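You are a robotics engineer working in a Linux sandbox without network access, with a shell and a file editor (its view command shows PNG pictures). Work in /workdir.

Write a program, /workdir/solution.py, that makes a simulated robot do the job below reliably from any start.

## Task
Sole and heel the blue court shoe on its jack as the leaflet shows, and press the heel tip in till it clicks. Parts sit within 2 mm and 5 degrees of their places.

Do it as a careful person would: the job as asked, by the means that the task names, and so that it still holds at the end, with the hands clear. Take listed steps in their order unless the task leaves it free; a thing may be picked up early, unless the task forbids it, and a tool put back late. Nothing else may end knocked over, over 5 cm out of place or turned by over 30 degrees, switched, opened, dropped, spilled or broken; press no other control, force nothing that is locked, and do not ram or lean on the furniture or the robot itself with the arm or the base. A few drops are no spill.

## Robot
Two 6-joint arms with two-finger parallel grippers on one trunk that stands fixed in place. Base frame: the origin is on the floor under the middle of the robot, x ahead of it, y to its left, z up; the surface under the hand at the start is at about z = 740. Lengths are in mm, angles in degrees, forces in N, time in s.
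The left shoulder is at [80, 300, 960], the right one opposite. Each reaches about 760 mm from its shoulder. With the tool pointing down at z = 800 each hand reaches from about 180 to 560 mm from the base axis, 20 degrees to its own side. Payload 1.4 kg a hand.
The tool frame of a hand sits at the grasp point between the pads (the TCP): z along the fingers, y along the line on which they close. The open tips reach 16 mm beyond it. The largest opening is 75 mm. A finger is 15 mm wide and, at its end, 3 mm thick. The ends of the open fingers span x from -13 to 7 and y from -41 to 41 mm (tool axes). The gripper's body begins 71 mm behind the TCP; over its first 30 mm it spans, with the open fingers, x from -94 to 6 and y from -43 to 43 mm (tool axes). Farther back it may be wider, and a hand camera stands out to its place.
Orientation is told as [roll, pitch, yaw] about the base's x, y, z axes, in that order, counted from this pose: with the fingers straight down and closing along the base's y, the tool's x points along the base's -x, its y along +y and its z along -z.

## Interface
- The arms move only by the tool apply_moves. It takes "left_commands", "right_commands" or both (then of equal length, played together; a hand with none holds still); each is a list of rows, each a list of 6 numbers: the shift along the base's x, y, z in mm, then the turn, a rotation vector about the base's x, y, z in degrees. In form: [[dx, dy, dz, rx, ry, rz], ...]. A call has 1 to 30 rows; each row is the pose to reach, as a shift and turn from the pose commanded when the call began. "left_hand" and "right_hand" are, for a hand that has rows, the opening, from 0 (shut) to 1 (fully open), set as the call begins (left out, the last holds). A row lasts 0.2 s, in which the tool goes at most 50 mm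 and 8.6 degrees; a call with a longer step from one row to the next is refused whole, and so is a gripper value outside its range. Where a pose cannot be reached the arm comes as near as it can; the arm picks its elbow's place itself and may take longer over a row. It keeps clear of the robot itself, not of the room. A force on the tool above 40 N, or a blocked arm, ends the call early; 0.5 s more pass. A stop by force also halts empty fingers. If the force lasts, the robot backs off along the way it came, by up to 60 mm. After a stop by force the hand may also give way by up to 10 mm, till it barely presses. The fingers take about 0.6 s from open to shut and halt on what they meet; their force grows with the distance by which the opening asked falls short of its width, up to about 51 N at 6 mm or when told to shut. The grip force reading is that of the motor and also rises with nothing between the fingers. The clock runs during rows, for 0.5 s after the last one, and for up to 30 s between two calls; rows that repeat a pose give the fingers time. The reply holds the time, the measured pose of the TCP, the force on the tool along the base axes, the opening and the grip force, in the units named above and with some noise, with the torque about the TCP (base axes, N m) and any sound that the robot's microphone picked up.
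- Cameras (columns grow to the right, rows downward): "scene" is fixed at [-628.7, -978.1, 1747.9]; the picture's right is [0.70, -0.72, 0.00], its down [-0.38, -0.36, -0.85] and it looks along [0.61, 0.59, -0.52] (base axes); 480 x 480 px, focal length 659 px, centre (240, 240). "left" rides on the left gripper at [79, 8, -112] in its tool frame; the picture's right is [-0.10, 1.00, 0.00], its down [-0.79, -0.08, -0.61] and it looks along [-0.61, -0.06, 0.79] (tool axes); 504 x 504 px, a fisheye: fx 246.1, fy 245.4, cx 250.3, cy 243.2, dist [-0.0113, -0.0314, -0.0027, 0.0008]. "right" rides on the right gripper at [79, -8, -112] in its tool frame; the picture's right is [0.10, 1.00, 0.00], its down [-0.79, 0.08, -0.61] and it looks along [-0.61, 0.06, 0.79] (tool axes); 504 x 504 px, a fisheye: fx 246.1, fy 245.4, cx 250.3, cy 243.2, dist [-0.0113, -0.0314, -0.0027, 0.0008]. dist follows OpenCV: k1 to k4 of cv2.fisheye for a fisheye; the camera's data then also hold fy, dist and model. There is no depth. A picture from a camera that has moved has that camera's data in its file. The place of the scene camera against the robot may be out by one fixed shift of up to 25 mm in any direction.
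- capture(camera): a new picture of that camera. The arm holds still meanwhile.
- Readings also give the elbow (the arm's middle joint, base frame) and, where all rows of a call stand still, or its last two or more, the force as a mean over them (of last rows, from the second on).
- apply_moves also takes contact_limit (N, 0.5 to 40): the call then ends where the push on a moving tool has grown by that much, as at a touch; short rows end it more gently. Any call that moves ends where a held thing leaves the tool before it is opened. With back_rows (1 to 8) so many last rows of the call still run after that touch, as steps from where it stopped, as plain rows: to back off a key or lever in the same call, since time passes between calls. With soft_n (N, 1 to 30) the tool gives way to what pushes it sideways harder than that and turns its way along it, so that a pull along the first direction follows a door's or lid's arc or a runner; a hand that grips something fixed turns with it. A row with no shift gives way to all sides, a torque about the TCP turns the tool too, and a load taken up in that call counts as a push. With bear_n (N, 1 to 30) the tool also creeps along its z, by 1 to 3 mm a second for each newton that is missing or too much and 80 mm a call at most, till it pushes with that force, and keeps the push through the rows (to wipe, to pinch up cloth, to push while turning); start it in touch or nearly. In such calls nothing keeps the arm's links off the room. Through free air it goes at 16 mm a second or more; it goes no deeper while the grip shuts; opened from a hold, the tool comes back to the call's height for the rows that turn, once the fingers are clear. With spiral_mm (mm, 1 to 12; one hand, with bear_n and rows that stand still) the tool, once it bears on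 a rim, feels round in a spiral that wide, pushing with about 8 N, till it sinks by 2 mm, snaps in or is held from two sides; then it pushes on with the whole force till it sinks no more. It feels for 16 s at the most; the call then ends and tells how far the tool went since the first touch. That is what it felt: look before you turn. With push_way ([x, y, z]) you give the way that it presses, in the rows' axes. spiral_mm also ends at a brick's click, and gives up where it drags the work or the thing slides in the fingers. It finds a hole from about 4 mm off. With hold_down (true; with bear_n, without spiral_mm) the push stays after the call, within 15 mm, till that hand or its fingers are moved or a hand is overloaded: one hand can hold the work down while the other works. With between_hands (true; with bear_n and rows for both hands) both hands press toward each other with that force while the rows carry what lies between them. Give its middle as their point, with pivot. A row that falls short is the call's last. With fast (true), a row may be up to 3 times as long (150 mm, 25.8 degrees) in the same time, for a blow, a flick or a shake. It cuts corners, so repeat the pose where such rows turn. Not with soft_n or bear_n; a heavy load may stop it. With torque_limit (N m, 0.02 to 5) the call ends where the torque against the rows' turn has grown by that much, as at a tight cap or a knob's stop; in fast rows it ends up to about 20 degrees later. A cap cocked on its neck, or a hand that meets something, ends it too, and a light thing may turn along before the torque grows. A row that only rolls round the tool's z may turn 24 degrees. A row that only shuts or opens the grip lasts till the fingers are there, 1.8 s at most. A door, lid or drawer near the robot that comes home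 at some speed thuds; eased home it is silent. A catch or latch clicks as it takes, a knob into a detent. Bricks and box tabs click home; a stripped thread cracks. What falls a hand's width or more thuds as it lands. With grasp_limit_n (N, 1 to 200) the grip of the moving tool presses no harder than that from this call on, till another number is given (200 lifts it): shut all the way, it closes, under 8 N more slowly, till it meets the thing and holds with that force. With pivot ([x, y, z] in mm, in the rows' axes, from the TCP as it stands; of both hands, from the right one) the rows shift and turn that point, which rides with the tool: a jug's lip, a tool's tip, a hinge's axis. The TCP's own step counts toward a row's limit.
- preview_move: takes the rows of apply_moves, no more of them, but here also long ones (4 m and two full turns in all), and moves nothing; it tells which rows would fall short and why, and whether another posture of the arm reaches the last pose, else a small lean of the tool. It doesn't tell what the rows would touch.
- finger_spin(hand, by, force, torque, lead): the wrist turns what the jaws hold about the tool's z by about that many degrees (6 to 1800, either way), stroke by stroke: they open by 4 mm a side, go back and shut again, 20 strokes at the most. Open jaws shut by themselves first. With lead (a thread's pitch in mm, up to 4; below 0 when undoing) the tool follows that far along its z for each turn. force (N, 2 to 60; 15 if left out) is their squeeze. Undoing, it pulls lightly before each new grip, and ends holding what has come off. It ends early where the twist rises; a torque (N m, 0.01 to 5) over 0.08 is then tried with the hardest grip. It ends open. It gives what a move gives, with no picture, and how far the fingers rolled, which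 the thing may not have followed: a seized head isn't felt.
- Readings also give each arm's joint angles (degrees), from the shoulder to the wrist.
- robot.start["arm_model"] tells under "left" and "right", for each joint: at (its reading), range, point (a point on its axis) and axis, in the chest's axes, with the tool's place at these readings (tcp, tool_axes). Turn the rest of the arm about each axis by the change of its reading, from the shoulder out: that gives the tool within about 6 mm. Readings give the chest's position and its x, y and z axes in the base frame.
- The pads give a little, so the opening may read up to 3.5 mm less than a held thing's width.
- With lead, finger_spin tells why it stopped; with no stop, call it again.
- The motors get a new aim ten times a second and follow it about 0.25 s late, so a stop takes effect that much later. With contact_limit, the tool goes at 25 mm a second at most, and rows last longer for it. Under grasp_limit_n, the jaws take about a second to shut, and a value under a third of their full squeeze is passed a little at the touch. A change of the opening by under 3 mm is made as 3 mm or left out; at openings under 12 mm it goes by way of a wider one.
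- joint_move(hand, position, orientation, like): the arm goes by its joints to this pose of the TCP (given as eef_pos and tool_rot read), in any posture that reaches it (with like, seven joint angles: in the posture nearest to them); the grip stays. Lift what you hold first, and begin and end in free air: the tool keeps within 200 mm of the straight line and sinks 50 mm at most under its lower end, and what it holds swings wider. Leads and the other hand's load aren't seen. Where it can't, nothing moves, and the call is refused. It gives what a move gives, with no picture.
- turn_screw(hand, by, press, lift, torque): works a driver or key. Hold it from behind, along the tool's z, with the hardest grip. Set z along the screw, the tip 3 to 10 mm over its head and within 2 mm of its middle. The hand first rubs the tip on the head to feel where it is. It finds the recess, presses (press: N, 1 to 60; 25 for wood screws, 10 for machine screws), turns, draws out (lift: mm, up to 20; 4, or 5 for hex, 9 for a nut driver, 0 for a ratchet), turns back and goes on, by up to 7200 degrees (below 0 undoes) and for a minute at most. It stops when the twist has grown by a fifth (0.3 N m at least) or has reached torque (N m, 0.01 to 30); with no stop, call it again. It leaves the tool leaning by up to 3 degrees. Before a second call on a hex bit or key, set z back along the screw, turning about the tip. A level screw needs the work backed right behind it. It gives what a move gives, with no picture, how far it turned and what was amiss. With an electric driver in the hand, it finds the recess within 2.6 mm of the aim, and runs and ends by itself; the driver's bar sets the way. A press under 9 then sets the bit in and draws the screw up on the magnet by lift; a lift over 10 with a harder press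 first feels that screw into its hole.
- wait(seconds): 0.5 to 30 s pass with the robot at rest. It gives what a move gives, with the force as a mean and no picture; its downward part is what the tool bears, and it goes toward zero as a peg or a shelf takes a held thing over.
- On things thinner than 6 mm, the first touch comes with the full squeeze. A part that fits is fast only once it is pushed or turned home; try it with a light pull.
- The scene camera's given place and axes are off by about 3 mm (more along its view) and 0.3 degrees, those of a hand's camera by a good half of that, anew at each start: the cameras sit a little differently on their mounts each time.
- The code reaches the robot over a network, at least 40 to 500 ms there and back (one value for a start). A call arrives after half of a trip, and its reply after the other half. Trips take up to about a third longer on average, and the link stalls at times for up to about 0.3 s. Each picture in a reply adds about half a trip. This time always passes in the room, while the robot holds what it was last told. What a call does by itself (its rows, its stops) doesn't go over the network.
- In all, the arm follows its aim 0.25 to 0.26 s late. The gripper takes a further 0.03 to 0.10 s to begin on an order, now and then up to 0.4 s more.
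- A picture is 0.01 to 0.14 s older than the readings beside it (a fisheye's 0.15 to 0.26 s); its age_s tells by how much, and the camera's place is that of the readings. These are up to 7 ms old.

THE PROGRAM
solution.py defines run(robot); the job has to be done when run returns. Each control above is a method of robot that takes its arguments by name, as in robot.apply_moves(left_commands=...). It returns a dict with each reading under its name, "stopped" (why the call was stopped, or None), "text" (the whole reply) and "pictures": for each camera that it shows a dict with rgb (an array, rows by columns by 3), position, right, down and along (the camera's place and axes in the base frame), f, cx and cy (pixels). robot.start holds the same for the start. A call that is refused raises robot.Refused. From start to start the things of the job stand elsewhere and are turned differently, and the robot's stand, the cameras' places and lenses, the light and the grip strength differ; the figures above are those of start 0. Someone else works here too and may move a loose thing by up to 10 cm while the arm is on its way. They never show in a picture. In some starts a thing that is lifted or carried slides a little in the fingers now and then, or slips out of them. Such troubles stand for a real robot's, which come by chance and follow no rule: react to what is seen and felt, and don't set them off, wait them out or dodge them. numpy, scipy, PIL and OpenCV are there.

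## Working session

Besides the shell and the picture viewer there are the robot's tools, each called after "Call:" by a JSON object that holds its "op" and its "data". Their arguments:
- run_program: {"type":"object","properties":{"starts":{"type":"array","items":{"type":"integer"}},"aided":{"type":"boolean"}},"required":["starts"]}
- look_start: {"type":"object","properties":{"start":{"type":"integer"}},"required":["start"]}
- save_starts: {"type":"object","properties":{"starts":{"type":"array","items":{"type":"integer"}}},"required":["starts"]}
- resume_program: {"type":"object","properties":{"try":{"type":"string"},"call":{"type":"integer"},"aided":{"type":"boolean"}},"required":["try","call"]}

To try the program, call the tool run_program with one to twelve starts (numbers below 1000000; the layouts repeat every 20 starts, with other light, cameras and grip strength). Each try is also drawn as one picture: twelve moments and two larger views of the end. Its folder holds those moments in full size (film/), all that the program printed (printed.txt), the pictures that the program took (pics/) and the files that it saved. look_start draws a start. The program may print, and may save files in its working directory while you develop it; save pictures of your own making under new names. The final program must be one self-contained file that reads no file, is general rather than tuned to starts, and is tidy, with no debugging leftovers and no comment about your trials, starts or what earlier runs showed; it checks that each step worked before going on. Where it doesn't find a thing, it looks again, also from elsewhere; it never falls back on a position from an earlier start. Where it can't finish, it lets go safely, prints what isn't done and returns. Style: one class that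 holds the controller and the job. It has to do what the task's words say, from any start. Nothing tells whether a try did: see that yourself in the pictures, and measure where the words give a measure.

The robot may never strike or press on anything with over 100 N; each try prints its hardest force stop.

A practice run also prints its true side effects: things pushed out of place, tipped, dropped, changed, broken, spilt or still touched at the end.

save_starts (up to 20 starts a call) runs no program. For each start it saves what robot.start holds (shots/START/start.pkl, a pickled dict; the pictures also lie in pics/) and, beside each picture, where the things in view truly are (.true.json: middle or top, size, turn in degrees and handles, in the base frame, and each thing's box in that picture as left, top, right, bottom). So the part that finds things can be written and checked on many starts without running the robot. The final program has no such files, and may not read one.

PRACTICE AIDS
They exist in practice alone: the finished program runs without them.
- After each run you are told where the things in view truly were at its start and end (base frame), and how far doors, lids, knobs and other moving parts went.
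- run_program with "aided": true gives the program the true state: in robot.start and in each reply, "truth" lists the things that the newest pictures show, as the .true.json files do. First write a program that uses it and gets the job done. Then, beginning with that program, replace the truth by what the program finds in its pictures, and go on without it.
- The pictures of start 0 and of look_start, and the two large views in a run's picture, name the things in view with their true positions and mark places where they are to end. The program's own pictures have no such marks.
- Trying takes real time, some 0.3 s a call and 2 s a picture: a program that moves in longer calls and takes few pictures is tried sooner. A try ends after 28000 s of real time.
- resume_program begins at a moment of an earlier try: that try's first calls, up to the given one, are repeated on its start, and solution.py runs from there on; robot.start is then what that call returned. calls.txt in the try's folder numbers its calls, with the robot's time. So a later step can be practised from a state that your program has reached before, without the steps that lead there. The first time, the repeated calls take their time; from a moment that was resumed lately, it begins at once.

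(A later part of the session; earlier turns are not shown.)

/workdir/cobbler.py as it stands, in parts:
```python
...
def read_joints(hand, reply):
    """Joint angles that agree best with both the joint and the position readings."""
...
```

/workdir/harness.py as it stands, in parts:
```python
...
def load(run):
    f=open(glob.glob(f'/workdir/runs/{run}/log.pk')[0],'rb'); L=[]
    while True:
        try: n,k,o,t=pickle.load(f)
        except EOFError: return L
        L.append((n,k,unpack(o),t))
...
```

Call:
{"op": "run_program", "data": {"starts": [0,1,2,3,4,8,11,12,14,16,17,18], "aided": true}}

```text
start 0: the program ran to its end; ended at 189 s after 103 calls; force stops 0; side effects: none; picture: runs/011_start0/film.png
truly, at the start (base frame, mm): steel shank middle [457.0, 172.0, 779.0], turned 178.0 degrees; leather sole middle [415.0, 94.0, 782.0], turned 178.0 degrees; cork filler middle [347.0, -144.0, 759.0], turned -177.0 degrees; rubber tread middle [477.0, -137.0, 760.0], turned -177.0 degrees; block heel middle [493.0, -225.0, 764.0], turned -177.0 degrees; heel plate middle [419.0, -228.0, 759.0], turned -177.0 degrees; heel tip middle [321.0, -311.0, 750.0], turned -155.0 degrees; white strap end middle [347.0, -354.0, 746.0], turned -90.0 degrees; white strap middle [435.0, -355.0, 744.0]; tagged party shoe middle [390.0, 400.0, 760.0], turned -2.0 degrees; parts board middle [417.0, -180.0, 752.0], turned -87.0 degrees; black strap middle [435.0, -414.0, 743.0]; black strap end middle [324.0, -414.0, 746.0], turned -90.0 degrees; white strap end middle [523.0, -354.0, 746.0], turned -90.0 degrees; sole rest middle [416.0, 120.0, 770.0], turned 178.0 degrees; black strap end middle [546.0, -414.0, 746.0], turned -90.0 degrees
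truly, at the end (base frame, mm): steel shank middle [457.0, 172.0, 779.0], turned 178.0 degrees; leather sole middle [415.0, 94.0, 782.0], turned 178.0 degrees; cork filler middle [347.0, -144.0, 759.0], turned -177.0 degrees; rubber tread middle [477.0, -137.0, 760.0], turned -177.0 degrees; block heel middle [493.0, -225.0, 764.0], turned -177.0 degrees; heel plate middle [419.0, -228.0, 759.0], turned -177.0 degrees; heel tip middle [321.0, -311.0, 750.0], turned -155.0 degrees; sole rest middle [416.0, 120.0, 770.0], turned 178.0 degrees; unsoled court shoe middle [425.0, -29.0, 830.0], turned -180.0 degrees; white strap end middle [347.0, -354.0, 746.0], turned -90.0 degrees; leaflet middle [646.0, -30.0, 873.0], turned -90.0 degrees; black strap end middle [324.0, -414.0, 746.0], turned -90.0 degrees; white strap middle [435.0, -355.0, 744.0]; tagged party shoe middle [390.0, 400.0, 760.0], turned -2.0 degrees; parts board middle [417.0, -180.0, 752.0], turned -87.0 degrees; black strap middle [435.0, -414.0, 743.0]
truly, parts that move: pink shoe box right back ear turns from 90 (shut) to 0 (open) degrees: 0 at the start, 0 to 0 on the way, 0 at the end; pink shoe box right lid wing turns from 90 (shut) to 0 (open) degrees: 0 at the start, 0 to 0 on the way, 0 at the end; pink shoe box right inner wall turns from 90 (shut) to 0 (open) degrees: 0 at the start, 0 to 0 on the way, 0 at the end; pink shoe box right wall top turns from 90 (shut) to 0 (open) degrees: 0 at the start, 0 to 0 on the way, 0 at the end; pink shoe box right outer wall turns from 90 (shut) to 0 (open) degrees: 0 at the start, 0 to 0 on the way, 0 at the end
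no view tip

start 1: the program ran to its end; ended at 41 s after 26 calls; force stops 0; side effects: none; picture: runs/011_start1/film.png
truly, at the start (base frame, mm): steel shank middle [412.0, 174.0, 779.0], turned 177.0 degrees; leather sole middle [369.0, 97.0, 782.0], turned 177.0 degrees; cork filler middle [301.0, -170.0, 759.0], turned 175.0 degrees; rubber tread middle [431.0, -180.0, 760.0], turned 175.0 degrees; block heel middle [435.0, -269.0, 764.0], turned 175.0 degrees; heel plate middle [361.0, -263.0, 759.0], turned 175.0 degrees; heel tip middle [248.0, -245.0, 755.0], turned -47.0 degrees; white strap middle [385.0, -355.0, 744.0]; white strap end middle [473.0, -354.0, 746.0], turned -90.0 degrees; parts board middle [366.0, -215.0, 752.0], turned -95.0 degrees; tagged party shoe middle [340.0, 400.0, 760.0], turned -2.0 degrees; white strap end middle [297.0, -354.0, 746.0], turned -90.0 degrees; black strap middle [385.0, -414.0, 743.0]; black strap end middle [496.0, -414.0, 746.0], turned -90.0 degrees; black strap end middle [274.0, -414.0, 746.0], turned -90.0 degrees; sole rest middle [370.0, 122.0, 770.0], turned 177.0 degrees
truly, at the end (base frame, mm): steel shank middle [412.0, 174.0, 779.0], turned 177.0 degrees; leather sole middle [369.0, 97.0, 782.0], turned 177.0 degrees; cork filler middle [301.0, -170.0, 759.0], turned 175.0 degrees; rubber tread middle [431.0, -180.0, 760.0], turned 175.0 degrees; block heel middle [435.0, -269.0, 764.0], turned 175.0 degrees; heel plate middle [361.0, -263.0, 759.0], turned 175.0 degrees; heel tip middle [248.0, -245.0, 755.0], turned -47.0 degrees; sole rest middle [370.0, 122.0, 770.0], turned 177.0 degrees; unsoled court shoe middle [375.0, -29.0, 830.0], turned -180.0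 degrees; white strap end middle [297.0, -354.0, 746.0], turned -90.0 degrees; white strap middle [385.0, -355.0, 744.0]; leaflet middle [596.0, -30.0, 873.0], turned -90.0 degrees; parts board middle [366.0, -215.0, 752.0], turned -95.0 degrees; black strap end middle [274.0, -414.0, 746.0], turned -90.0 degrees; black strap middle [385.0, -414.0, 743.0]; white strap end middle [473.0, -354.0, 746.0], turned -90.0 degrees
truly, parts that move: pink shoe box right lid wing turns from 90 (shut) to 0 (open) degrees: 0 at the start, 0 to 0 on the way, 0 at the end; pink shoe box right back ear turns from 90 (shut) to 0 (open) degrees: 0 at the start, 0 to 0 on the way, 0 at the end; pink shoe box right inner wall turns from 90 (shut) to 0 (open) degrees: 0 at the start, 0 to 0 on the way, 0 at the end; pink shoe box right wall top turns from 90 (shut) to 0 (open) degrees: 0 at the start, 0 to 0 on the way, 0 at the end
no view tip
no view tip
no view tip

start 2: the program ran to its end; ended at 40 s after 30 calls; force stops 0; side effects: none; picture: runs/011_start2/film.png
truly, at the start (base frame, mm): steel shank middle [500.0, 305.0, 779.0], turned -177.0 degrees; leather sole middle [464.0, 224.0, 782.0], turned -177.0 degrees; cork filler middle [389.0, -41.0, 759.0], turned 179.0 degrees; rubber tread middle [519.0, -42.0, 760.0], turned 179.0 degrees; block heel middle [571.0, -199.0, 756.0], turned 7.0 degrees; heel plate middle [455.0, -129.0, 759.0], turned 179.0 degrees; heel tip middle [326.0, -113.0, 748.0], turned 78.0 degrees; black strap end middle [374.0, -314.0, 746.0], turned -90.0 degrees; white strap end middle [397.0, -254.0, 746.0], turned -90.0 degrees; sole rest middle [463.0, 250.0, 770.0], turned -177.0 degrees; black strap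 middle [485.0, -314.0, 743.0]; white strap middle [485.0, -255.0, 744.0]; cork sandal sole middle [485.0, -419.0, 760.0], turned 0.0 degrees; white strap end middle [573.0, -254.0, 746.0], turned -90.0 degrees; black strap end middle [596.0, -314.0, 746.0], turned -90.0 degrees; tagged party shoe middle [440.0, 500.0, 760.0], turned -2.0 degrees
truly, at the end (base frame, mm): steel shank middle [500.0, 305.0, 779.0], turned -177.0 degrees; leather sole middle [464.0, 224.0, 782.0], turned -177.0 degrees; cork filler middle [389.0, -41.0, 759.0], turned 179.0 degrees; rubber tread middle [519.0, -42.0, 760.0], turned 179.0 degrees; block heel middle [571.0, -199.0, 756.0], turned 7.0 degrees; heel plate middle [455.0, -129.0, 759.0], turned 179.0 degrees; heel tip middle [326.0, -113.0, 748.0], turned 78.0 degrees; sole rest middle [463.0, 250.0, 770.0], turned -177.0 degrees; unsoled court shoe middle [475.0, 71.0, 830.0], turned -180.0 degrees; black strap end middle [374.0, -314.0, 746.0], turned -90.0 degrees; white strap end middle [397.0, -254.0, 746.0], turned -90.0 degrees; leaflet middle [696.0, 70.0, 873.0], turned -90.0 degrees; black strap middle [485.0, -314.0, 743.0]; white strap middle [485.0, -255.0, 744.0]; tagged party shoe middle [440.0, 500.0, 760.0], turned -2.0 degrees; cork sandal sole middle [485.0, -419.0, 760.0], turned 0.0 degrees
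truly, parts that move: pink shoe box right inner wall turns from 90 (shut) to 0 (open) degrees: 0 at the start, 0 to 0 on the way, 0 at the end; pink shoe box right wall top turns from 90 (shut) to 0 (open) degrees: 0 at the start, 0 to 0 on the way, 0 at the end; pink shoe box right back ear turns from 90 (shut) to 0 (open) degrees: 0 at the start, 0 to 0 on the way, 0 at the end
no view tip

start 3: the program ran to its end; ended at 48 s after 30 calls; force stops 0; side effects: none; picture: runs/011_start3/film.png
truly, at the start (base frame, mm): steel shank middle [444.0, 133.0, 779.0], turned -176.0 degrees; leather sole middle [411.0, 52.0, 782.0], turned -176.0 degrees; cork filler middle [341.0, -178.0, 759.0], turned 177.0 degrees; rubber tread middle [471.0, -185.0, 760.0], turned 177.0 degrees; block heel middle [483.0, -356.0, 756.0], turned -128.0 degrees; heel plate middle [404.0, -269.0, 759.0], turned 177.0 degrees; heel tip middle [350.0, -267.0, 757.0], turned 152.0 degrees; tagged party shoe middle [390.0, 350.0, 760.0], turned -2.0 degrees; parts board middle [407.0, -221.0, 752.0], turned -93.0 degrees; white strap end middle [347.0, -404.0, 746.0], turned -90.0 degrees; white strap middle [435.0, -405.0, 744.0]; black strap middle [435.0, -464.0, 743.0]; pink shoe box right lid wing middle [399.0, 464.0, 741.0], turned to 0.0 degrees (shut 90.0, open 0.0); black strap end middle [324.0, -464.0, 746.0], turned -90.0 degrees; unsoled court shoe middle [425.0, -79.0, 830.0], turned -180.0 degrees; pink shoe box right back ear middle [297.0, 449.0, 741.0], turned to 0.0 degrees (shut 90.0, open 0.0)
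truly, at the end (base frame, mm): steel shank middle [444.0, 133.0, 779.0], turned -176.0 degrees; leather sole middle [411.0, 52.0, 782.0], turned -176.0 degrees; cork filler middle [341.0, -178.0, 759.0], turned 177.0 degrees; rubber tread middle [471.0, -185.0, 760.0], turned 177.0 degrees; block heel middle [483.0, -356.0, 756.0], turned -128.0 degrees; heel plate middle [404.0, -269.0, 759.0], turned 177.0 degrees; heel tip middle [350.0, -267.0, 757.0], turned 152.0 degrees; sole rest middle [409.0, 77.0, 770.0], turned -176.0 degrees; unsoled court shoe middle [425.0, -79.0, 830.0], turned -180.0 degrees; white strap end middle [347.0, -404.0, 746.0], turned -90.0 degrees; leaflet middle [646.0, -96.0, 873.0], turned -90.0 degrees; parts board middle [407.0, -221.0, 752.0], turned -93.0 degrees; tagged party shoe middle [390.0, 350.0, 760.0], turned -2.0 degrees; white strap middle [435.0, -405.0, 744.0]; black strap end middle [324.0, -464.0, 746.0], turned -90.0 degrees; black strap middle [435.0, -464.0, 743.0]
truly, parts that move: pink shoe box right lid wing turns from 90 (shut) to 0 (open) degrees: 0 at the start, 0 to 0 on the way, 0 at the end; pink shoe box right back ear turns from 90 (shut) to 0 (open) degrees: 0 at the start, 0 to 0 on the way, 0 at the end; pink shoe box right inner wall turns from 90 (shut) to 0 (open) degrees: 0 at the start, 0 to 0 on the way, 0 at the end; pink shoe box back wall turns from 90 (shut) to 0 (open) degrees: -0 at the start, -0 to -0 on the way, -0 at the end; pink shoe box right wall top turns from 90 (shut) to 0 (open) degrees: 0 at the start, 0 to 0 on the way, 0 at the end; pink shoe box right outer wall turns from 90 (shut) to 0 (open) degrees: 0 at the start, 0 to 0 on the way, 0 at the end
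no view tip

start 4: the program ran to its end; ended at 46 s after 32 calls; force stops 0; side effects: none; picture: runs/011_start4/film.png
truly, at the start (base frame, mm): steel shank middle [542.0, 294.0, 779.0], turned -179.0 degrees; leather sole middle [504.0, 215.0, 782.0], turned -179.0 degrees; cork filler middle [454.0, -49.0, 759.0], turned -179.0 degrees; rubber tread middle [584.0, -47.0, 760.0], turned -179.0 degrees; block heel middle [399.0, -215.0, 756.0], turned -2.0 degrees; heel plate middle [523.0, -136.0, 759.0], turned -179.0 degrees; heel tip middle [557.0, -231.0, 748.0], turned -108.0 degrees; black strap end middle [424.0, -314.0, 746.0], turned -90.0 degrees; white strap end middle [447.0, -254.0, 746.0], turned -90.0 degrees; sole rest middle [504.0, 240.0, 770.0], turned -179.0 degrees; black strap middle [535.0, -314.0, 743.0]; white strap middle [535.0, -255.0, 744.0]; cork sandal sole middle [535.0, -419.0, 760.0], turned 0.0 degrees; tagged party shoe middle [490.0, 500.0, 760.0], turned -2.0 degrees; white strap end middle [623.0, -254.0, 746.0], turned -89.0 degrees; unsoled court shoe middle [525.0, 71.0, 830.0], turned -180.0 degrees
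truly, at the end (base frame, mm): steel shank middle [542.0, 294.0, 779.0], turned -179.0 degrees; leather sole middle [504.0, 215.0, 782.0], turned -179.0 degrees; cork filler middle [454.0, -49.0, 759.0], turned -179.0 degrees; rubber tread middle [584.0, -47.0, 760.0], turned -179.0 degrees; block heel middle [399.0, -215.0, 756.0], turned -2.0 degrees; heel plate middle [523.0, -136.0, 759.0], turned -179.0 degrees; heel tip middle [557.0, -231.0, 748.0], turned -108.0 degrees; sole rest middle [504.0, 240.0, 770.0], turned -179.0 degrees; unsoled court shoe middle [525.0, 71.0, 830.0], turned -180.0 degrees; black strap end middle [424.0, -314.0, 746.0], turned -90.0 degrees; tagged party shoe middle [490.0, 500.0, 760.0], turned -2.0 degrees; white strap end middle [447.0, -254.0, 746.0], turned -90.0 degrees; leaflet middle [746.0, 70.0, 873.0], turned -90.0 degrees; black strap middle [535.0, -314.0, 743.0]; white strap middle [535.0, -255.0, 744.0]; cork sandal sole middle [535.0, -419.0, 760.0], turned 0.0 degrees
truly, parts that move: pink shoe box right inner wall turns from 90 (shut) to 0 (open) degrees: 0 at the start, 0 to 0 on the way, 0 at the end; pink shoe box right wall top turns from 90 (shut) to 0 (open) degrees: 0 at the start, 0 to 0 on the way, 0 at the end; pink shoe box right outer wall turns from 90 (shut) to 0 (open) degrees: 0 at the start, 0 to 0 on the way, 0 at the end; pink shoe box right back ear turns from 90 (shut) to 0 (open) degrees: 0 at the start, 0 to 0 on the way, 0 at the end

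start 8: the program ran to its end; ended at 49 s after 32 calls; force stops 0; side effects: none; picture: runs/011_start8/film.png
truly, at the start (base frame, mm): steel shank middle [448.0, 190.0, 779.0], turned -179.0 degrees; leather sole middle [410.0, 111.0, 782.0], turned -179.0 degrees; cork filler middle [357.0, -148.0, 759.0], turned 180.0 degrees; rubber tread middle [487.0, -148.0, 760.0], turned 180.0 degrees; block heel middle [448.0, -319.0, 756.0], turned 97.0 degrees; heel plate middle [424.0, -236.0, 759.0], turned 180.0 degrees; heel tip middle [362.0, -310.0, 750.0], turned 6.0 degrees; white strap middle [435.0, -355.0, 744.0]; white strap end middle [347.0, -354.0, 746.0], turned -90.0 degrees; tagged party shoe middle [390.0, 400.0, 760.0], turned -2.0 degrees; parts board middle [425.0, -188.0, 752.0], turned -90.0 degrees; black strap middle [435.0, -414.0, 743.0]; white strap end middle [523.0, -354.0, 746.0], turned -90.0 degrees; black strap end middle [324.0, -414.0, 746.0], turned -90.0 degrees; sole rest middle [410.0, 136.0, 770.0], turned -179.0 degrees; black strap end middle [546.0, -414.0, 746.0], turned -90.0 degrees
truly, at the end (base frame, mm): steel shank middle [448.0, 190.0, 779.0], turned -179.0 degrees; leather sole middle [410.0, 111.0, 782.0], turned -179.0 degrees; cork filler middle [357.0, -148.0, 759.0], turned 180.0 degrees; rubber tread middle [487.0, -148.0, 760.0], turned 180.0 degrees; block heel middle [457.0, -307.0, 756.0], turned 104.0 degrees; heel plate middle [424.0, -236.0, 759.0], turned 180.0 degrees; heel tip middle [362.0, -310.0, 750.0], turned 6.0 degrees; sole rest middle [410.0, 136.0, 770.0], turned -179.0 degrees; unsoled court shoe middle [425.0, -29.0, 830.0], turned -180.0 degrees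; white strap end middle [347.0, -354.0, 746.0], turned -90.0 degrees; leaflet middle [646.0, -30.0, 873.0], turned -90.0 degrees; black strap end middle [324.0, -414.0, 746.0], turned -90.0 degrees; white strap middle [435.0, -355.0, 744.0]; parts board middle [425.0, -188.0, 752.0], turned -90.0 degrees; black strap middle [435.0, -414.0, 743.0]; white strap end middle [523.0, -354.0, 746.0], turned -90.0 degrees
truly, parts that move: pink shoe box right inner wall turns from 90 (shut) to 0 (open) degrees: 0 at the start, 0 to 0 on the way, 0 at the end; pink shoe box right back ear turns from 90 (shut) to 0 (open) degrees: 0 at the start, 0 to 0 on the way, 0 at the end; pink shoe box right wall top turns from 90 (shut) to 0 (open) degrees: 0 at the start, 0 to 0 on the way, 0 at the end; pink shoe box right lid wing turns from 90 (shut) to 0 (open) degrees: 0 at the start, 0 to 0 on the way, 0 at the end

start 11: the program crashed; ended at 21 s after 17 calls; force stops 0; side effects: none; picture: runs/011_start11/film.png
truly, at the start (base frame, mm): steel shank middle [512.0, 260.0, 779.0], turned -180.0 degrees; leather sole middle [473.0, 181.0, 782.0], turned -180.0 degrees; cork filler middle [396.0, -93.0, 759.0], turned 180.0 degrees; rubber tread middle [526.0, -94.0, 760.0], turned 180.0 degrees; block heel middle [534.0, -232.0, 761.0], turned 143.0 degrees; heel plate middle [462.0, -182.0, 759.0], turned 180.0 degrees; heel tip middle [393.0, -228.0, 749.0], turned 19.0 degrees; white strap end middle [397.0, -304.0, 746.0], turned -90.0 degrees; black strap end middle [374.0, -364.0, 746.0], turned -90.0 degrees; white strap middle [485.0, -305.0, 744.0]; black strap middle [485.0, -364.0, 743.0]; sole rest middle [472.0, 207.0, 770.0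], turned -180.0 degrees; tagged party shoe middle [440.0, 450.0, 760.0], turned -2.0 degrees; white strap end middle [573.0, -304.0, 746.0], turned -90.0 degrees; cork sandal sole middle [485.0, -469.0, 760.0], turned 0.0 degrees; parts board middle [463.0, -134.0, 752.0], turned -90.0 degrees
truly, at the end (base frame, mm): steel shank middle [512.0, 260.0, 779.0], turned -180.0 degrees; leather sole middle [473.0, 181.0, 782.0], turned -180.0 degrees; cork filler middle [396.0, -93.0, 759.0], turned 180.0 degrees; rubber tread middle [526.0, -94.0, 760.0], turned 180.0 degrees; block heel middle [534.0, -232.0, 761.0], turned 143.0 degrees; heel plate middle [462.0, -182.0, 759.0], turned 180.0 degrees; heel tip middle [393.0, -228.0, 749.0], turned 19.0 degrees; white strap end middle [397.0, -304.0, 746.0], turned -90.0 degrees; parts board middle [463.0, -134.0, 752.0], turned -90.0 degrees; white strap middle [485.0, -305.0, 744.0]; black strap end middle [374.0, -364.0, 746.0], turned -90.0 degrees; black strap middle [485.0, -364.0, 743.0]; white strap end middle [573.0, -304.0, 746.0], turned -90.0 degrees; unsoled court shoe middle [475.0, 21.0, 830.0], turned -180.0 degrees; black strap end middle [596.0, -364.0, 746.0], turned -90.0 degrees; cork sandal sole middle [485.0, -469.0, 760.0], turned 0.0 degrees
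truly, parts that move: pink shoe box right inner wall turns from 90 (shut) to 0 (open) degrees: 0 at the start, 0 to 0 on the way, 0 at the end; pink shoe box right wall top turns from 90 (shut) to 0 (open) degrees: 0 at the start, 0 to 0 on the way, 0 at the end; pink shoe box right back ear turns from 90 (shut) to 0 (open) degrees: 0 at the start, 0 to 0 on the way, 0 at the end; pink shoe box right outer wall turns from 90 (shut) to 0 (open) degrees: 0 at the start, 0 to 0 on the way, 0 at the end
no view tip
Traceback (most recent call last):
  File "solution.py", line 20, in run
    for w in ([1,0,-1],[0,1,-1],[0,-1,-1],[.2,0,-1]): look('right',t,w,140,'tip',24)
                                                      ~~~~^^^^^^^^^^^^^^^^^^^^^^^^^^
  File "solution.py", line 12, in look
    c.travel(h,q,30); r.tag=tag; learn(r.capture(camera=h))
    ~~~~~~~~^^^^^^^^
  File "/workdir/cobbler.py", line 281, in travel
    corners = self.route(hand, self.true_joints(hand), goal, margin)
  File "/workdir/cobbler.py", line 256, in route
    raise Trouble('no free way for the %s hand' % hand)
cobbler.Trouble: no free way for the right hand

start 12: the program ran to its end; ended at 219 s after 105 calls; force stops 0; side effects: none; picture: runs/011_start12/film.png
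truly, at the start (base frame, mm): steel shank middle [408.0, 238.0, 779.0], turned -180.0 degrees; leather sole middle [368.0, 159.0, 782.0], turned -180.0 degrees; cork filler middle [301.0, -84.0, 759.0], turned -177.0 degrees; rubber tread middle [431.0, -78.0, 760.0], turned -177.0 degrees; block heel middle [447.0, -165.0, 764.0], turned -177.0 degrees; heel plate middle [373.0, -169.0, 759.0], turned -177.0 degrees; heel tip middle [416.0, -281.0, 748.0], turned 3.0 degrees; white strap middle [385.0, -305.0, 744.0]; white strap end middle [473.0, -304.0, 746.0], turned -90.0 degrees; black strap middle [385.0, -364.0, 743.0]; white strap end middle [297.0, -304.0, 746.0], turned -90.0 degrees; black strap end middle [496.0, -364.0, 746.0], turned -90.0 degrees; sole rest middle [368.0, 184.0, 770.0], turned -180.0 degrees; black strap end middle [274.0, -364.0, 746.0], turned -90.0 degrees; tagged party shoe middle [340.0, 450.0, 760.0], turned -2.0 degrees; cork sandal sole middle [385.0, -469.0, 760.0], turned 0.0 degrees
truly, at the end (base frame, mm): steel shank middle [408.0, 238.0, 779.0], turned -180.0 degrees; leather sole middle [368.0, 159.0, 782.0], turned -180.0 degrees; cork filler middle [301.0, -84.0, 759.0], turned -177.0 degrees; rubber tread middle [431.0, -78.0, 760.0], turned -177.0 degrees; block heel middle [447.0, -165.0, 764.0], turned -177.0 degrees; heel plate middle [373.0, -169.0, 759.0], turned -177.0 degrees; heel tip middle [416.0, -281.0, 748.0], turned 3.0 degrees; sole rest middle [368.0, 184.0, 770.0], turned -180.0 degrees; unsoled court shoe middle [375.0, 21.0, 830.0], turned -180.0 degrees; white strap end middle [297.0, -304.0, 746.0], turned -90.0 degrees; white strap middle [385.0, -305.0, 744.0]; black strap end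 middle [274.0, -364.0, 746.0], turned -90.0 degrees; black strap middle [385.0, -364.0, 743.0]; leaflet middle [596.0, 20.0, 873.0], turned -90.0 degrees; white strap end middle [473.0, -304.0, 746.0], turned -90.0 degrees; tagged party shoe middle [340.0, 450.0, 760.0], turned -2.0 degrees
truly, parts that move: pink shoe box right inner wall turns from 90 (shut) to 0 (open) degrees: 0 at the start, 0 to 0 on the way, 0 at the end; pink shoe box right back ear turns from 90 (shut) to 0 (open) degrees: 0 at the start, 0 to 0 on the way, 0 at the end; pink shoe box right lid wing turns from 90 (shut) to 0 (open) degrees: 0 at the start, 0 to 0 on the way, 0 at the end

start 14: the program ran to its end; ended at 49 s after 30 calls; force stops 0; side effects: none; picture: runs/011_start14/film.png
truly, at the start (base frame, mm): steel shank middle [443.0, 331.0, 779.0], turned -171.0 degrees; leather sole middle [416.0, 248.0, 782.0], turned -171.0 degrees; cork filler middle [355.0, 21.0, 759.0], turned 178.0 degrees; rubber tread middle [484.0, 16.0, 760.0], turned 178.0 degrees; block heel middle [435.0, -158.0, 756.0], turned 84.0 degrees; heel plate middle [419.0, -70.0, 759.0], turned 178.0 degrees; heel tip middle [360.0, -107.0, 750.0], turned 121.0 degrees; sole rest middle [412.0, 273.0, 770.0], turned -171.0 degrees; cork sandal sole middle [435.0, -369.0, 760.0], turned 0.0 degrees; black strap middle [435.0, -264.0, 743.0]; black strap end middle [324.0, -264.0, 746.0], turned -90.0 degrees; white strap middle [435.0, -205.0, 744.0]; white strap end middle [347.0, -204.0, 746.0], turned -90.0 degrees; unsoled court shoe middle [425.0, 121.0, 830.0], turned -180.0 degrees; black strap end middle [546.0, -264.0, 746.0], turned -90.0 degrees; white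 strap end middle [523.0, -204.0, 746.0], turned -90.0 degrees
truly, at the end (base frame, mm): steel shank middle [443.0, 331.0, 779.0], turned -171.0 degrees; leather sole middle [416.0, 248.0, 782.0], turned -171.0 degrees; cork filler middle [355.0, 21.0, 759.0], turned 178.0 degrees; rubber tread middle [484.0, 16.0, 760.0], turned 178.0 degrees; block heel middle [435.0, -158.0, 756.0], turned 84.0 degrees; heel plate middle [419.0, -70.0, 759.0], turned 178.0 degrees; heel tip middle [360.0, -107.0, 750.0], turned 121.0 degrees; sole rest middle [412.0, 273.0, 770.0], turned -171.0 degrees; unsoled court shoe middle [425.0, 121.0, 830.0], turned -180.0 degrees; black strap end middle [324.0, -264.0, 746.0], turned -90.0 degrees; leaflet middle [646.0, 120.0, 873.0], turned -90.0 degrees; white strap end middle [347.0, -204.0, 746.0], turned -90.0 degrees; cork sandal sole middle [435.0, -369.0, 760.0], turned 0.0 degrees; black strap middle [435.0, -264.0, 743.0]; white strap middle [435.0, -205.0, 744.0]; tagged party shoe middle [390.0, 550.0, 760.0], turned -2.0 degrees
truly, parts that move: pink shoe box right inner wall turns from 90 (shut) to 0 (open) degrees: 0 at the start, 0 to 0 on the way, 0 at the end
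no view tip

start 16: the program crashed; ended at 20 s after 17 calls; force stops 0; side effects: none; picture: runs/011_start16/film.png
truly, at the start (base frame, mm): steel shank middle [454.0, 225.0, 779.0], turned 178.0 degrees; leather sole middle [412.0, 147.0, 782.0], turned 178.0 degrees; cork filler middle [357.0, -98.0, 759.0], turned -180.0 degrees; rubber tread middle [487.0, -98.0, 760.0], turned -180.0 degrees; block heel middle [500.0, -243.0, 760.0], turned 137.0 degrees; heel plate middle [424.0, -186.0, 759.0], turned -180.0 degrees; heel tip middle [390.0, -241.0, 748.0], turned 4.0 degrees; white strap middle [435.0, -305.0, 744.0]; white strap end middle [347.0, -304.0, 746.0], turned -90.0 degrees; black strap middle [435.0, -364.0, 743.0]; black strap end middle [324.0, -364.0, 746.0], turned -90.0 degrees; white strap end middle [523.0, -304.0, 746.0], turned -90.0 degrees; sole rest middle [413.0, 172.0, 770.0], turned 178.0 degrees; tagged party shoe middle [390.0, 450.0, 760.0], turned -2.0 degrees; black strap end middle [546.0, -364.0, 746.0], turned -90.0 degrees; parts board middle [425.0, -138.0, 752.0], turned -90.0 degrees
truly, at the end (base frame, mm): steel shank middle [454.0, 225.0, 779.0], turned 178.0 degrees; leather sole middle [412.0, 147.0, 782.0], turned 178.0 degrees; cork filler middle [357.0, -98.0, 759.0], turned -180.0 degrees; rubber tread middle [487.0, -98.0, 760.0], turned -180.0 degrees; block heel middle [500.0, -243.0, 760.0], turned 137.0 degrees; heel plate middle [424.0, -186.0, 759.0], turned -180.0 degrees; heel tip middle [390.0, -241.0, 748.0], turned 4.0 degrees; parts board middle [425.0, -138.0, 752.0], turned -90.0 degrees; white strap middle [435.0, -305.0, 744.0]; white strap end middle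 [347.0, -304.0, 746.0], turned -90.0 degrees; white strap end middle [523.0, -304.0, 746.0], turned -90.0 degrees; black strap middle [435.0, -364.0, 743.0]; black strap end middle [324.0, -364.0, 746.0], turned -90.0 degrees; black strap end middle [546.0, -364.0, 746.0], turned -90.0 degrees; unsoled court shoe middle [425.0, 21.0, 830.0], turned -180.0 degrees; cork sandal sole middle [435.0, -469.0, 760.0], turned 0.0 degrees
truly, parts that move: pink shoe box right inner wall turns from 90 (shut) to 0 (open) degrees: 0 at the start, 0 to 0 on the way, 0 at the end; pink shoe box right wall top turns from 90 (shut) to 0 (open) degrees: 0 at the start, 0 to 0 on the way, 0 at the end; pink shoe box right back ear turns from 90 (shut) to 0 (open) degrees: 0 at the start, 0 to 0 on the way, 0 at the end; pink shoe box right lid wing turns from 90 (shut) to 0 (open) degrees: 0 at the start, 0 to 0 on the way, 0 at the end
no view tip
Traceback (most recent call last):
  File "solution.py", line 20, in run
    for w in ([1,0,-1],[0,1,-1],[0,-1,-1],[.2,0,-1]): look('right',t,w,140,'tip',24)
                                                      ~~~~^^^^^^^^^^^^^^^^^^^^^^^^^^
  File "solution.py", line 12, in look
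    c.travel(h,q,30); r.tag=tag; learn(r.capture(camera=h))
    ~~~~~~~~^^^^^^^^
  File "/workdir/cobbler.py", line 281, in travel
    corners = self.route(hand, self.true_joints(hand), goal, margin)
  File "/workdir/cobbler.py", line 256, in route
    raise Trouble('no free way for the %s hand' % hand)
cobbler.Trouble: no free way for the right hand

start 17: the program ran to its end; ended at 215 s after 105 calls; force stops 0; side effects: none; picture: runs/011_start17/film.png
truly, at the start (base frame, mm): steel shank middle [458.0, 230.0, 779.0], turned 173.0 degrees; leather sole middle [409.0, 157.0, 782.0], turned 173.0 degrees; cork filler middle [357.0, -98.0, 759.0], turned -180.0 degrees; rubber tread middle [487.0, -98.0, 760.0], turned -180.0 degrees; block heel middle [499.0, -186.0, 764.0], turned 180.0 degrees; heel plate middle [424.0, -186.0, 759.0], turned 180.0 degrees; heel tip middle [532.0, -268.0, 748.0], turned -42.0 degrees; white strap middle [435.0, -305.0, 744.0]; white strap end middle [347.0, -304.0, 746.0], turned -90.0 degrees; black strap middle [435.0, -364.0, 743.0]; black strap end middle [324.0, -364.0, 746.0], turned -90.0 degrees; sole rest middle [412.0, 182.0, 770.0], turned 173.0 degrees; white strap end middle [523.0, -304.0, 746.0], turned -90.0 degrees; tagged party shoe middle [390.0, 450.0, 760.0], turned -2.0 degrees; black strap end middle [546.0, -364.0, 746.0], turned -90.0 degrees; cork sandal sole middle [435.0, -469.0, 760.0], turned 0.0 degrees
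truly, at the end (base frame, mm): steel shank middle [458.0, 230.0, 779.0], turned 173.0 degrees; leather sole middle [409.0, 157.0, 782.0], turned 173.0 degrees; cork filler middle [357.0, -98.0, 759.0], turned -180.0 degrees; rubber tread middle [487.0, -98.0, 760.0], turned -180.0 degrees; block heel middle [499.0, -186.0, 764.0], turned 180.0 degrees; heel plate middle [424.0, -186.0, 759.0], turned 180.0 degrees; heel tip middle [532.0, -268.0, 748.0], turned -42.0 degrees; sole rest middle [412.0, 182.0, 770.0], turned 173.0 degrees; unsoled court shoe middle [425.0, 21.0, 830.0], turned -180.0 degrees; white strap end middle [347.0, -304.0, 746.0], turned -90.0 degrees; black strap end middle [324.0, -364.0, 746.0], turned -90.0 degrees; leaflet middle [647.0, 5.0, 873.0], turned -90.0 degrees; white strap middle [435.0, -305.0, 744.0]; black strap middle [435.0, -364.0, 743.0]; tagged party shoe middle [390.0, 450.0, 760.0], turned -2.0 degrees; parts board middle [425.0, -138.0, 752.0], turned -90.0 degrees
truly, parts that move: pink shoe box right lid wing turns from 90 (shut) to 0 (open) degrees: 0 at the start, 0 to 0 on the way, 0 at the end; pink shoe box right inner wall turns from 90 (shut) to 0 (open) degrees: 0 at the start, 0 to 0 on the way, 0 at the end; pink shoe box right wall top turns from 90 (shut) to 0 (open) degrees: 0 at the start, 0 to 0 on the way, 0 at the end; pink shoe box right back ear turns from 90 (shut) to 0 (open) degrees: 0 at the start, 0 to 0 on the way, 0 at the end

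start 18: the program ran to its end; ended at 53 s after 32 calls; force stops 0; side effects: none; picture: runs/011_start18/film.png
truly, at the start (base frame, mm): steel shank middle [554.0, 200.0, 779.0], turned -178.0 degrees; leather sole middle [517.0, 120.0, 782.0], turned -178.0 degrees; cork filler middle [448.0, -134.0, 759.0], turned -178.0 degrees; rubber tread middle [578.0, -130.0, 760.0], turned -178.0 degrees; block heel middle [606.0, -294.0, 756.0], turned 66.0 degrees; heel plate middle [518.0, -220.0, 759.0], turned -178.0 degrees; heel tip middle [446.0, -331.0, 748.0], turned -91.0 degrees; white strap end middle [476.0, -352.0, 746.0], turned -91.0 degrees; black strap end middle [424.0, -414.0, 746.0], turned -90.0 degrees; tagged party shoe middle [490.0, 400.0, 760.0], turned -2.0 degrees; pink shoe box right inner wall middle [298.0, 426.0, 741.0], turned to 0.0 degrees (shut 90.0, open 0.0); white strap middle [564.0, -354.0, 744.0]; parts board middle [517.0, -172.0, 752.0], turned -88.0 degrees; black strap middle [535.0, -414.0, 743.0]; sole rest middle [516.0, 145.0, 770.0], turned -178.0 degrees; pink shoe box right wall top middle [298.0, 460.0, 741.0], turned to 0.0 degrees (shut 90.0, open 0.0)
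truly, at the end (base frame, mm): steel shank middle [554.0, 200.0, 779.0], turned -178.0 degrees; leather sole middle [517.0, 120.0, 782.0], turned -178.0 degrees; cork filler middle [448.0, -134.0, 759.0], turned -178.0 degrees; rubber tread middle [578.0, -130.0, 760.0], turned -178.0 degrees; block heel middle [606.0, -294.0, 756.0], turned 66.0 degrees; heel plate middle [518.0, -220.0, 759.0], turned -178.0 degrees; heel tip middle [446.0, -331.0, 748.0], turned -91.0 degrees; sole rest middle [516.0, 145.0, 770.0], turned -178.0 degrees; unsoled court shoe middle [525.0, -29.0, 830.0], turned -180.0 degrees; leaflet middle [746.0, -30.0, 873.0], turned -90.0 degrees; black strap end middle [424.0, -414.0, 746.0], turned -90.0 degrees; white strap end middle [476.0, -352.0, 746.0], turned -91.0 degrees; tagged party shoe middle [490.0, 400.0, 760.0], turned -2.0 degrees; parts board middle [517.0, -172.0, 752.0], turned -88.0 degrees; black strap middle [535.0, -414.0, 743.0]; white strap middle [564.0, -354.0, 744.0]
truly, parts that move: pink shoe box right inner wall turns from 90 (shut) to 0 (open) degrees: 0 at the start, 0 to 0 on the way, 0 at the end; pink shoe box right wall top turns from 90 (shut) to 0 (open) degrees: 0 at the start, 0 to 0 on the way, 0 at the end; pink shoe box right outer wall turns from 90 (shut) to 0 (open) degrees: 0 at the start, 0 to 0 on the way, 0 at the end; pink shoe box right back ear turns from 90 (shut) to 0 (open) degrees: 0 at the start, 0 to 0 on the way, 0 at the end; pink shoe box right lid wing turns from 90 (shut) to 0 (open) degrees: 0 at the start, 0 to 0 on the way, 0 at the end; pink shoe box right front ear turns from 90 (shut) to 0 (open) degrees: -0 at the start, -0 to -0 on the way, -0 at the end
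```

```bash
cd /workdir; cat > /tmp/m.py <<'E'
import sys; sys.path.insert(0,'/workdir')
from harness import *; from cobbler import *
for s in (0,12,17):
    L=[(*t,o) for n,k,o,t in load(f'011_start{s}') if isinstance(t,tuple)]
    for m in dict.fromkeys(l[0] for l in L):
        e=np.array([np.r_[o['right_eef_pos']-T[:3,3],(read_joints('right',o)-q)/DEG] for mm,q,T,o in L if mm==m])[1:]
        print('%-10s'%m,e.mean(0),e.std(0))
E
python3 /tmp/m.py; ls -l --time-style=full-iso runs/011*/log.pk | cut -c24-
```

```text
direct     [-2.07 -0.48 -2.95 -0.16  0.16  0.3   0.14 -0.52 -0.04] [1.17 0.86 2.07 0.12 0.24 0.38 0.24 0.1  0.11]
step       [ 1.35  0.9   7.19 -0.02 -0.86 -0.26 -0.03 -0.19 -0.13] [0.76 0.64 1.4  0.11 0.24 0.3  0.24 0.14 0.14]
ramp       [ 0.97  0.19  3.81 -0.15 -0.5  -0.07 -0.14 -0.36 -0.24] [0.74 0.46 0.91 0.1  0.12 0.11 0.21 0.13 0.17]
dither     [-0.83 -0.45 -1.28  0.01  0.12  0.07  0.15  0.1   0.16] [1.03 0.53 0.88 0.1  0.2  0.23 0.17 0.14 0.13]
fastdither [-0.66 -0.13 -0.53  0.01  0.03  0.04  0.12 -0.01  0.01] [0.67 0.52 0.94 0.08 0.12 0.13 0.22 0.06 0.12]
vertical   [-0.25  0.16  0.48  0.04  0.2  -0.44  0.54  0.06  0.15] [0.6  0.56 1.45 0.1  0.19 0.14 0.07 0.06 0.12]
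direct     [-0.89 -0.38 -3.51 -0.14  0.51 -0.04  0.24 -0.29  0.12] [1.17 0.61 1.37 0.11 0.25 0.32 0.2  0.06 0.11]
step       [ 2.72  0.83  6.86 -0.1  -0.71 -0.34 -0.27 -0.21 -0.25] [1.02 1.05 1.34 0.11 0.22 0.3  0.24 0.15 0.13]
ramp       [ 1.49  0.69  5.24 -0.11 -0.62 -0.17 -0.16 -0.34 -0.17] [0.7  0.93 0.81 0.12 0.08 0.17 0.14 0.14 0.08]
dither     [-0.97  0.01 -0.71  0.03  0.06  0.02  0.2  -0.01  0.19] [0.52 0.65 0.89 0.09 0.12 0.17 0.17 0.11 0.12]
fastdither [-0.7  -0.25 -1.01 -0.02  0.06  0.1   0.06 -0.04  0.02] [0.85 0.57 0.75 0.08 0.13 0.22 0.21 0.07 0.08]
vertical   [ 0.1   0.52  0.42  0.01  0.21 -0.43  0.41 -0.11  0.03] [0.35 0.73 1.4  0.11 0.19 0.12 0.08 0.07 0.13]
direct     [-0.05 -0.54 -2.54 -0.07  0.19  0.29 -0.29 -0.    0.03] [1.06 0.59 1.5  0.08 0.24 0.3  0.2  0.05 0.1 ]
step       [ 2.23  0.76  7.7  -0.05 -0.9  -0.27 -0.21 -0.14 -0.21] [0.96 0.71 0.93 0.09 0.19 0.29 0.19 0.1  0.15]
ramp       [ 1.74  0.34  4.73 -0.11 -0.57 -0.12 -0.26 -0.23 -0.28] [0.57 0.58 0.75 0.09 0.17 0.19 0.18 0.1  0.1 ]
dither     [-1.17  0.   -1.43  0.07  0.08  0.15  0.08  0.02  0.05] [0.75 0.78 1.14 0.07 0.09 0.21 0.14 0.07 0.1 ]
fastdither [-0.16 -0.29 -0.86 -0.04  0.09  0.04 -0.01 -0.06 -0.16] [0.59 0.75 0.83 0.08 0.15 0.17 0.15 0.07 0.15]
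vertical   [ 0.02  0.27  0.52  0.08  0.26 -0.53  0.54  0.07 -0.18] [0.51 0.72 1.52 0.12 0.2  0.11 0.09 0.07 0.12]
t 6478404 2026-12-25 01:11:18.629043666 +0000 runs/011_start0/log.pk
t 5413225 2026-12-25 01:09:52.029040014 +0000 runs/011_start1/log.pk
t 4353844 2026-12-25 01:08:44.173037152 +0000 runs/011_start11/log.pk
t 7290112 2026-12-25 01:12:03.193045546 +0000 runs/011_start12/log.pk
t 6566438 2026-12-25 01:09:34.893039291 +0000 runs/011_start14/log.pk
t 3994245 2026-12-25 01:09:28.101039005 +0000 runs/011_start16/log.pk
t 6634516 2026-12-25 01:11:57.253045296 +0000 runs/011_start17/log.pk
t 6398029 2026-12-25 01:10:05.069040564 +0000 runs/011_start18/log.pk
t 6530795 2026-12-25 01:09:28.739032539 +0000 runs/011_start2/log.pk
t 5736768 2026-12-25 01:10:01.569040416 +0000 runs/011_start3/log.pk
t 7060739 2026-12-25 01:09:13.765038400 +0000 runs/011_start4/log.pk
t 6335041 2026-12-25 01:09:16.145038500 +0000 runs/011_start8/log.pk
```

```bash
cd /workdir && ls && wc -l src/* *.py
```

```text
__pycache__
ba2.py
build.py
cam.py
cobbler.py
core.py
dev.py
ds17.py
explore_lib.py
fake.py
fingerfit.py
harness.py
init_shapes.py
k17.py
kfit.py
kin.py
model0.pkl
model1.pkl
mont.py
offfit.py
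pics
runs
sfm.py
shapes.py
shots
solution.py
src
start0
v
      0 src/__pycache__
    131 src/a_geometry.py
      7 src/b_shapes.py
     62 src/d_space.py
    108 src/e_class.py
     55 ba2.py
      2 build.py
     48 cam.py
    308 cobbler.py
    105 core.py
     87 dev.py
     59 ds17.py
     24 explore_lib.py
      4 fake.py
     56 fingerfit.py
     44 harness.py
     28 init_shapes.py
     15 k17.py
     55 kfit.py
     34 kin.py
     11 mont.py
     75 offfit.py
     72 sfm.py
     30 shapes.py
     33 solution.py
   1453 totalwc: src/__pycache__: Is a directory
```

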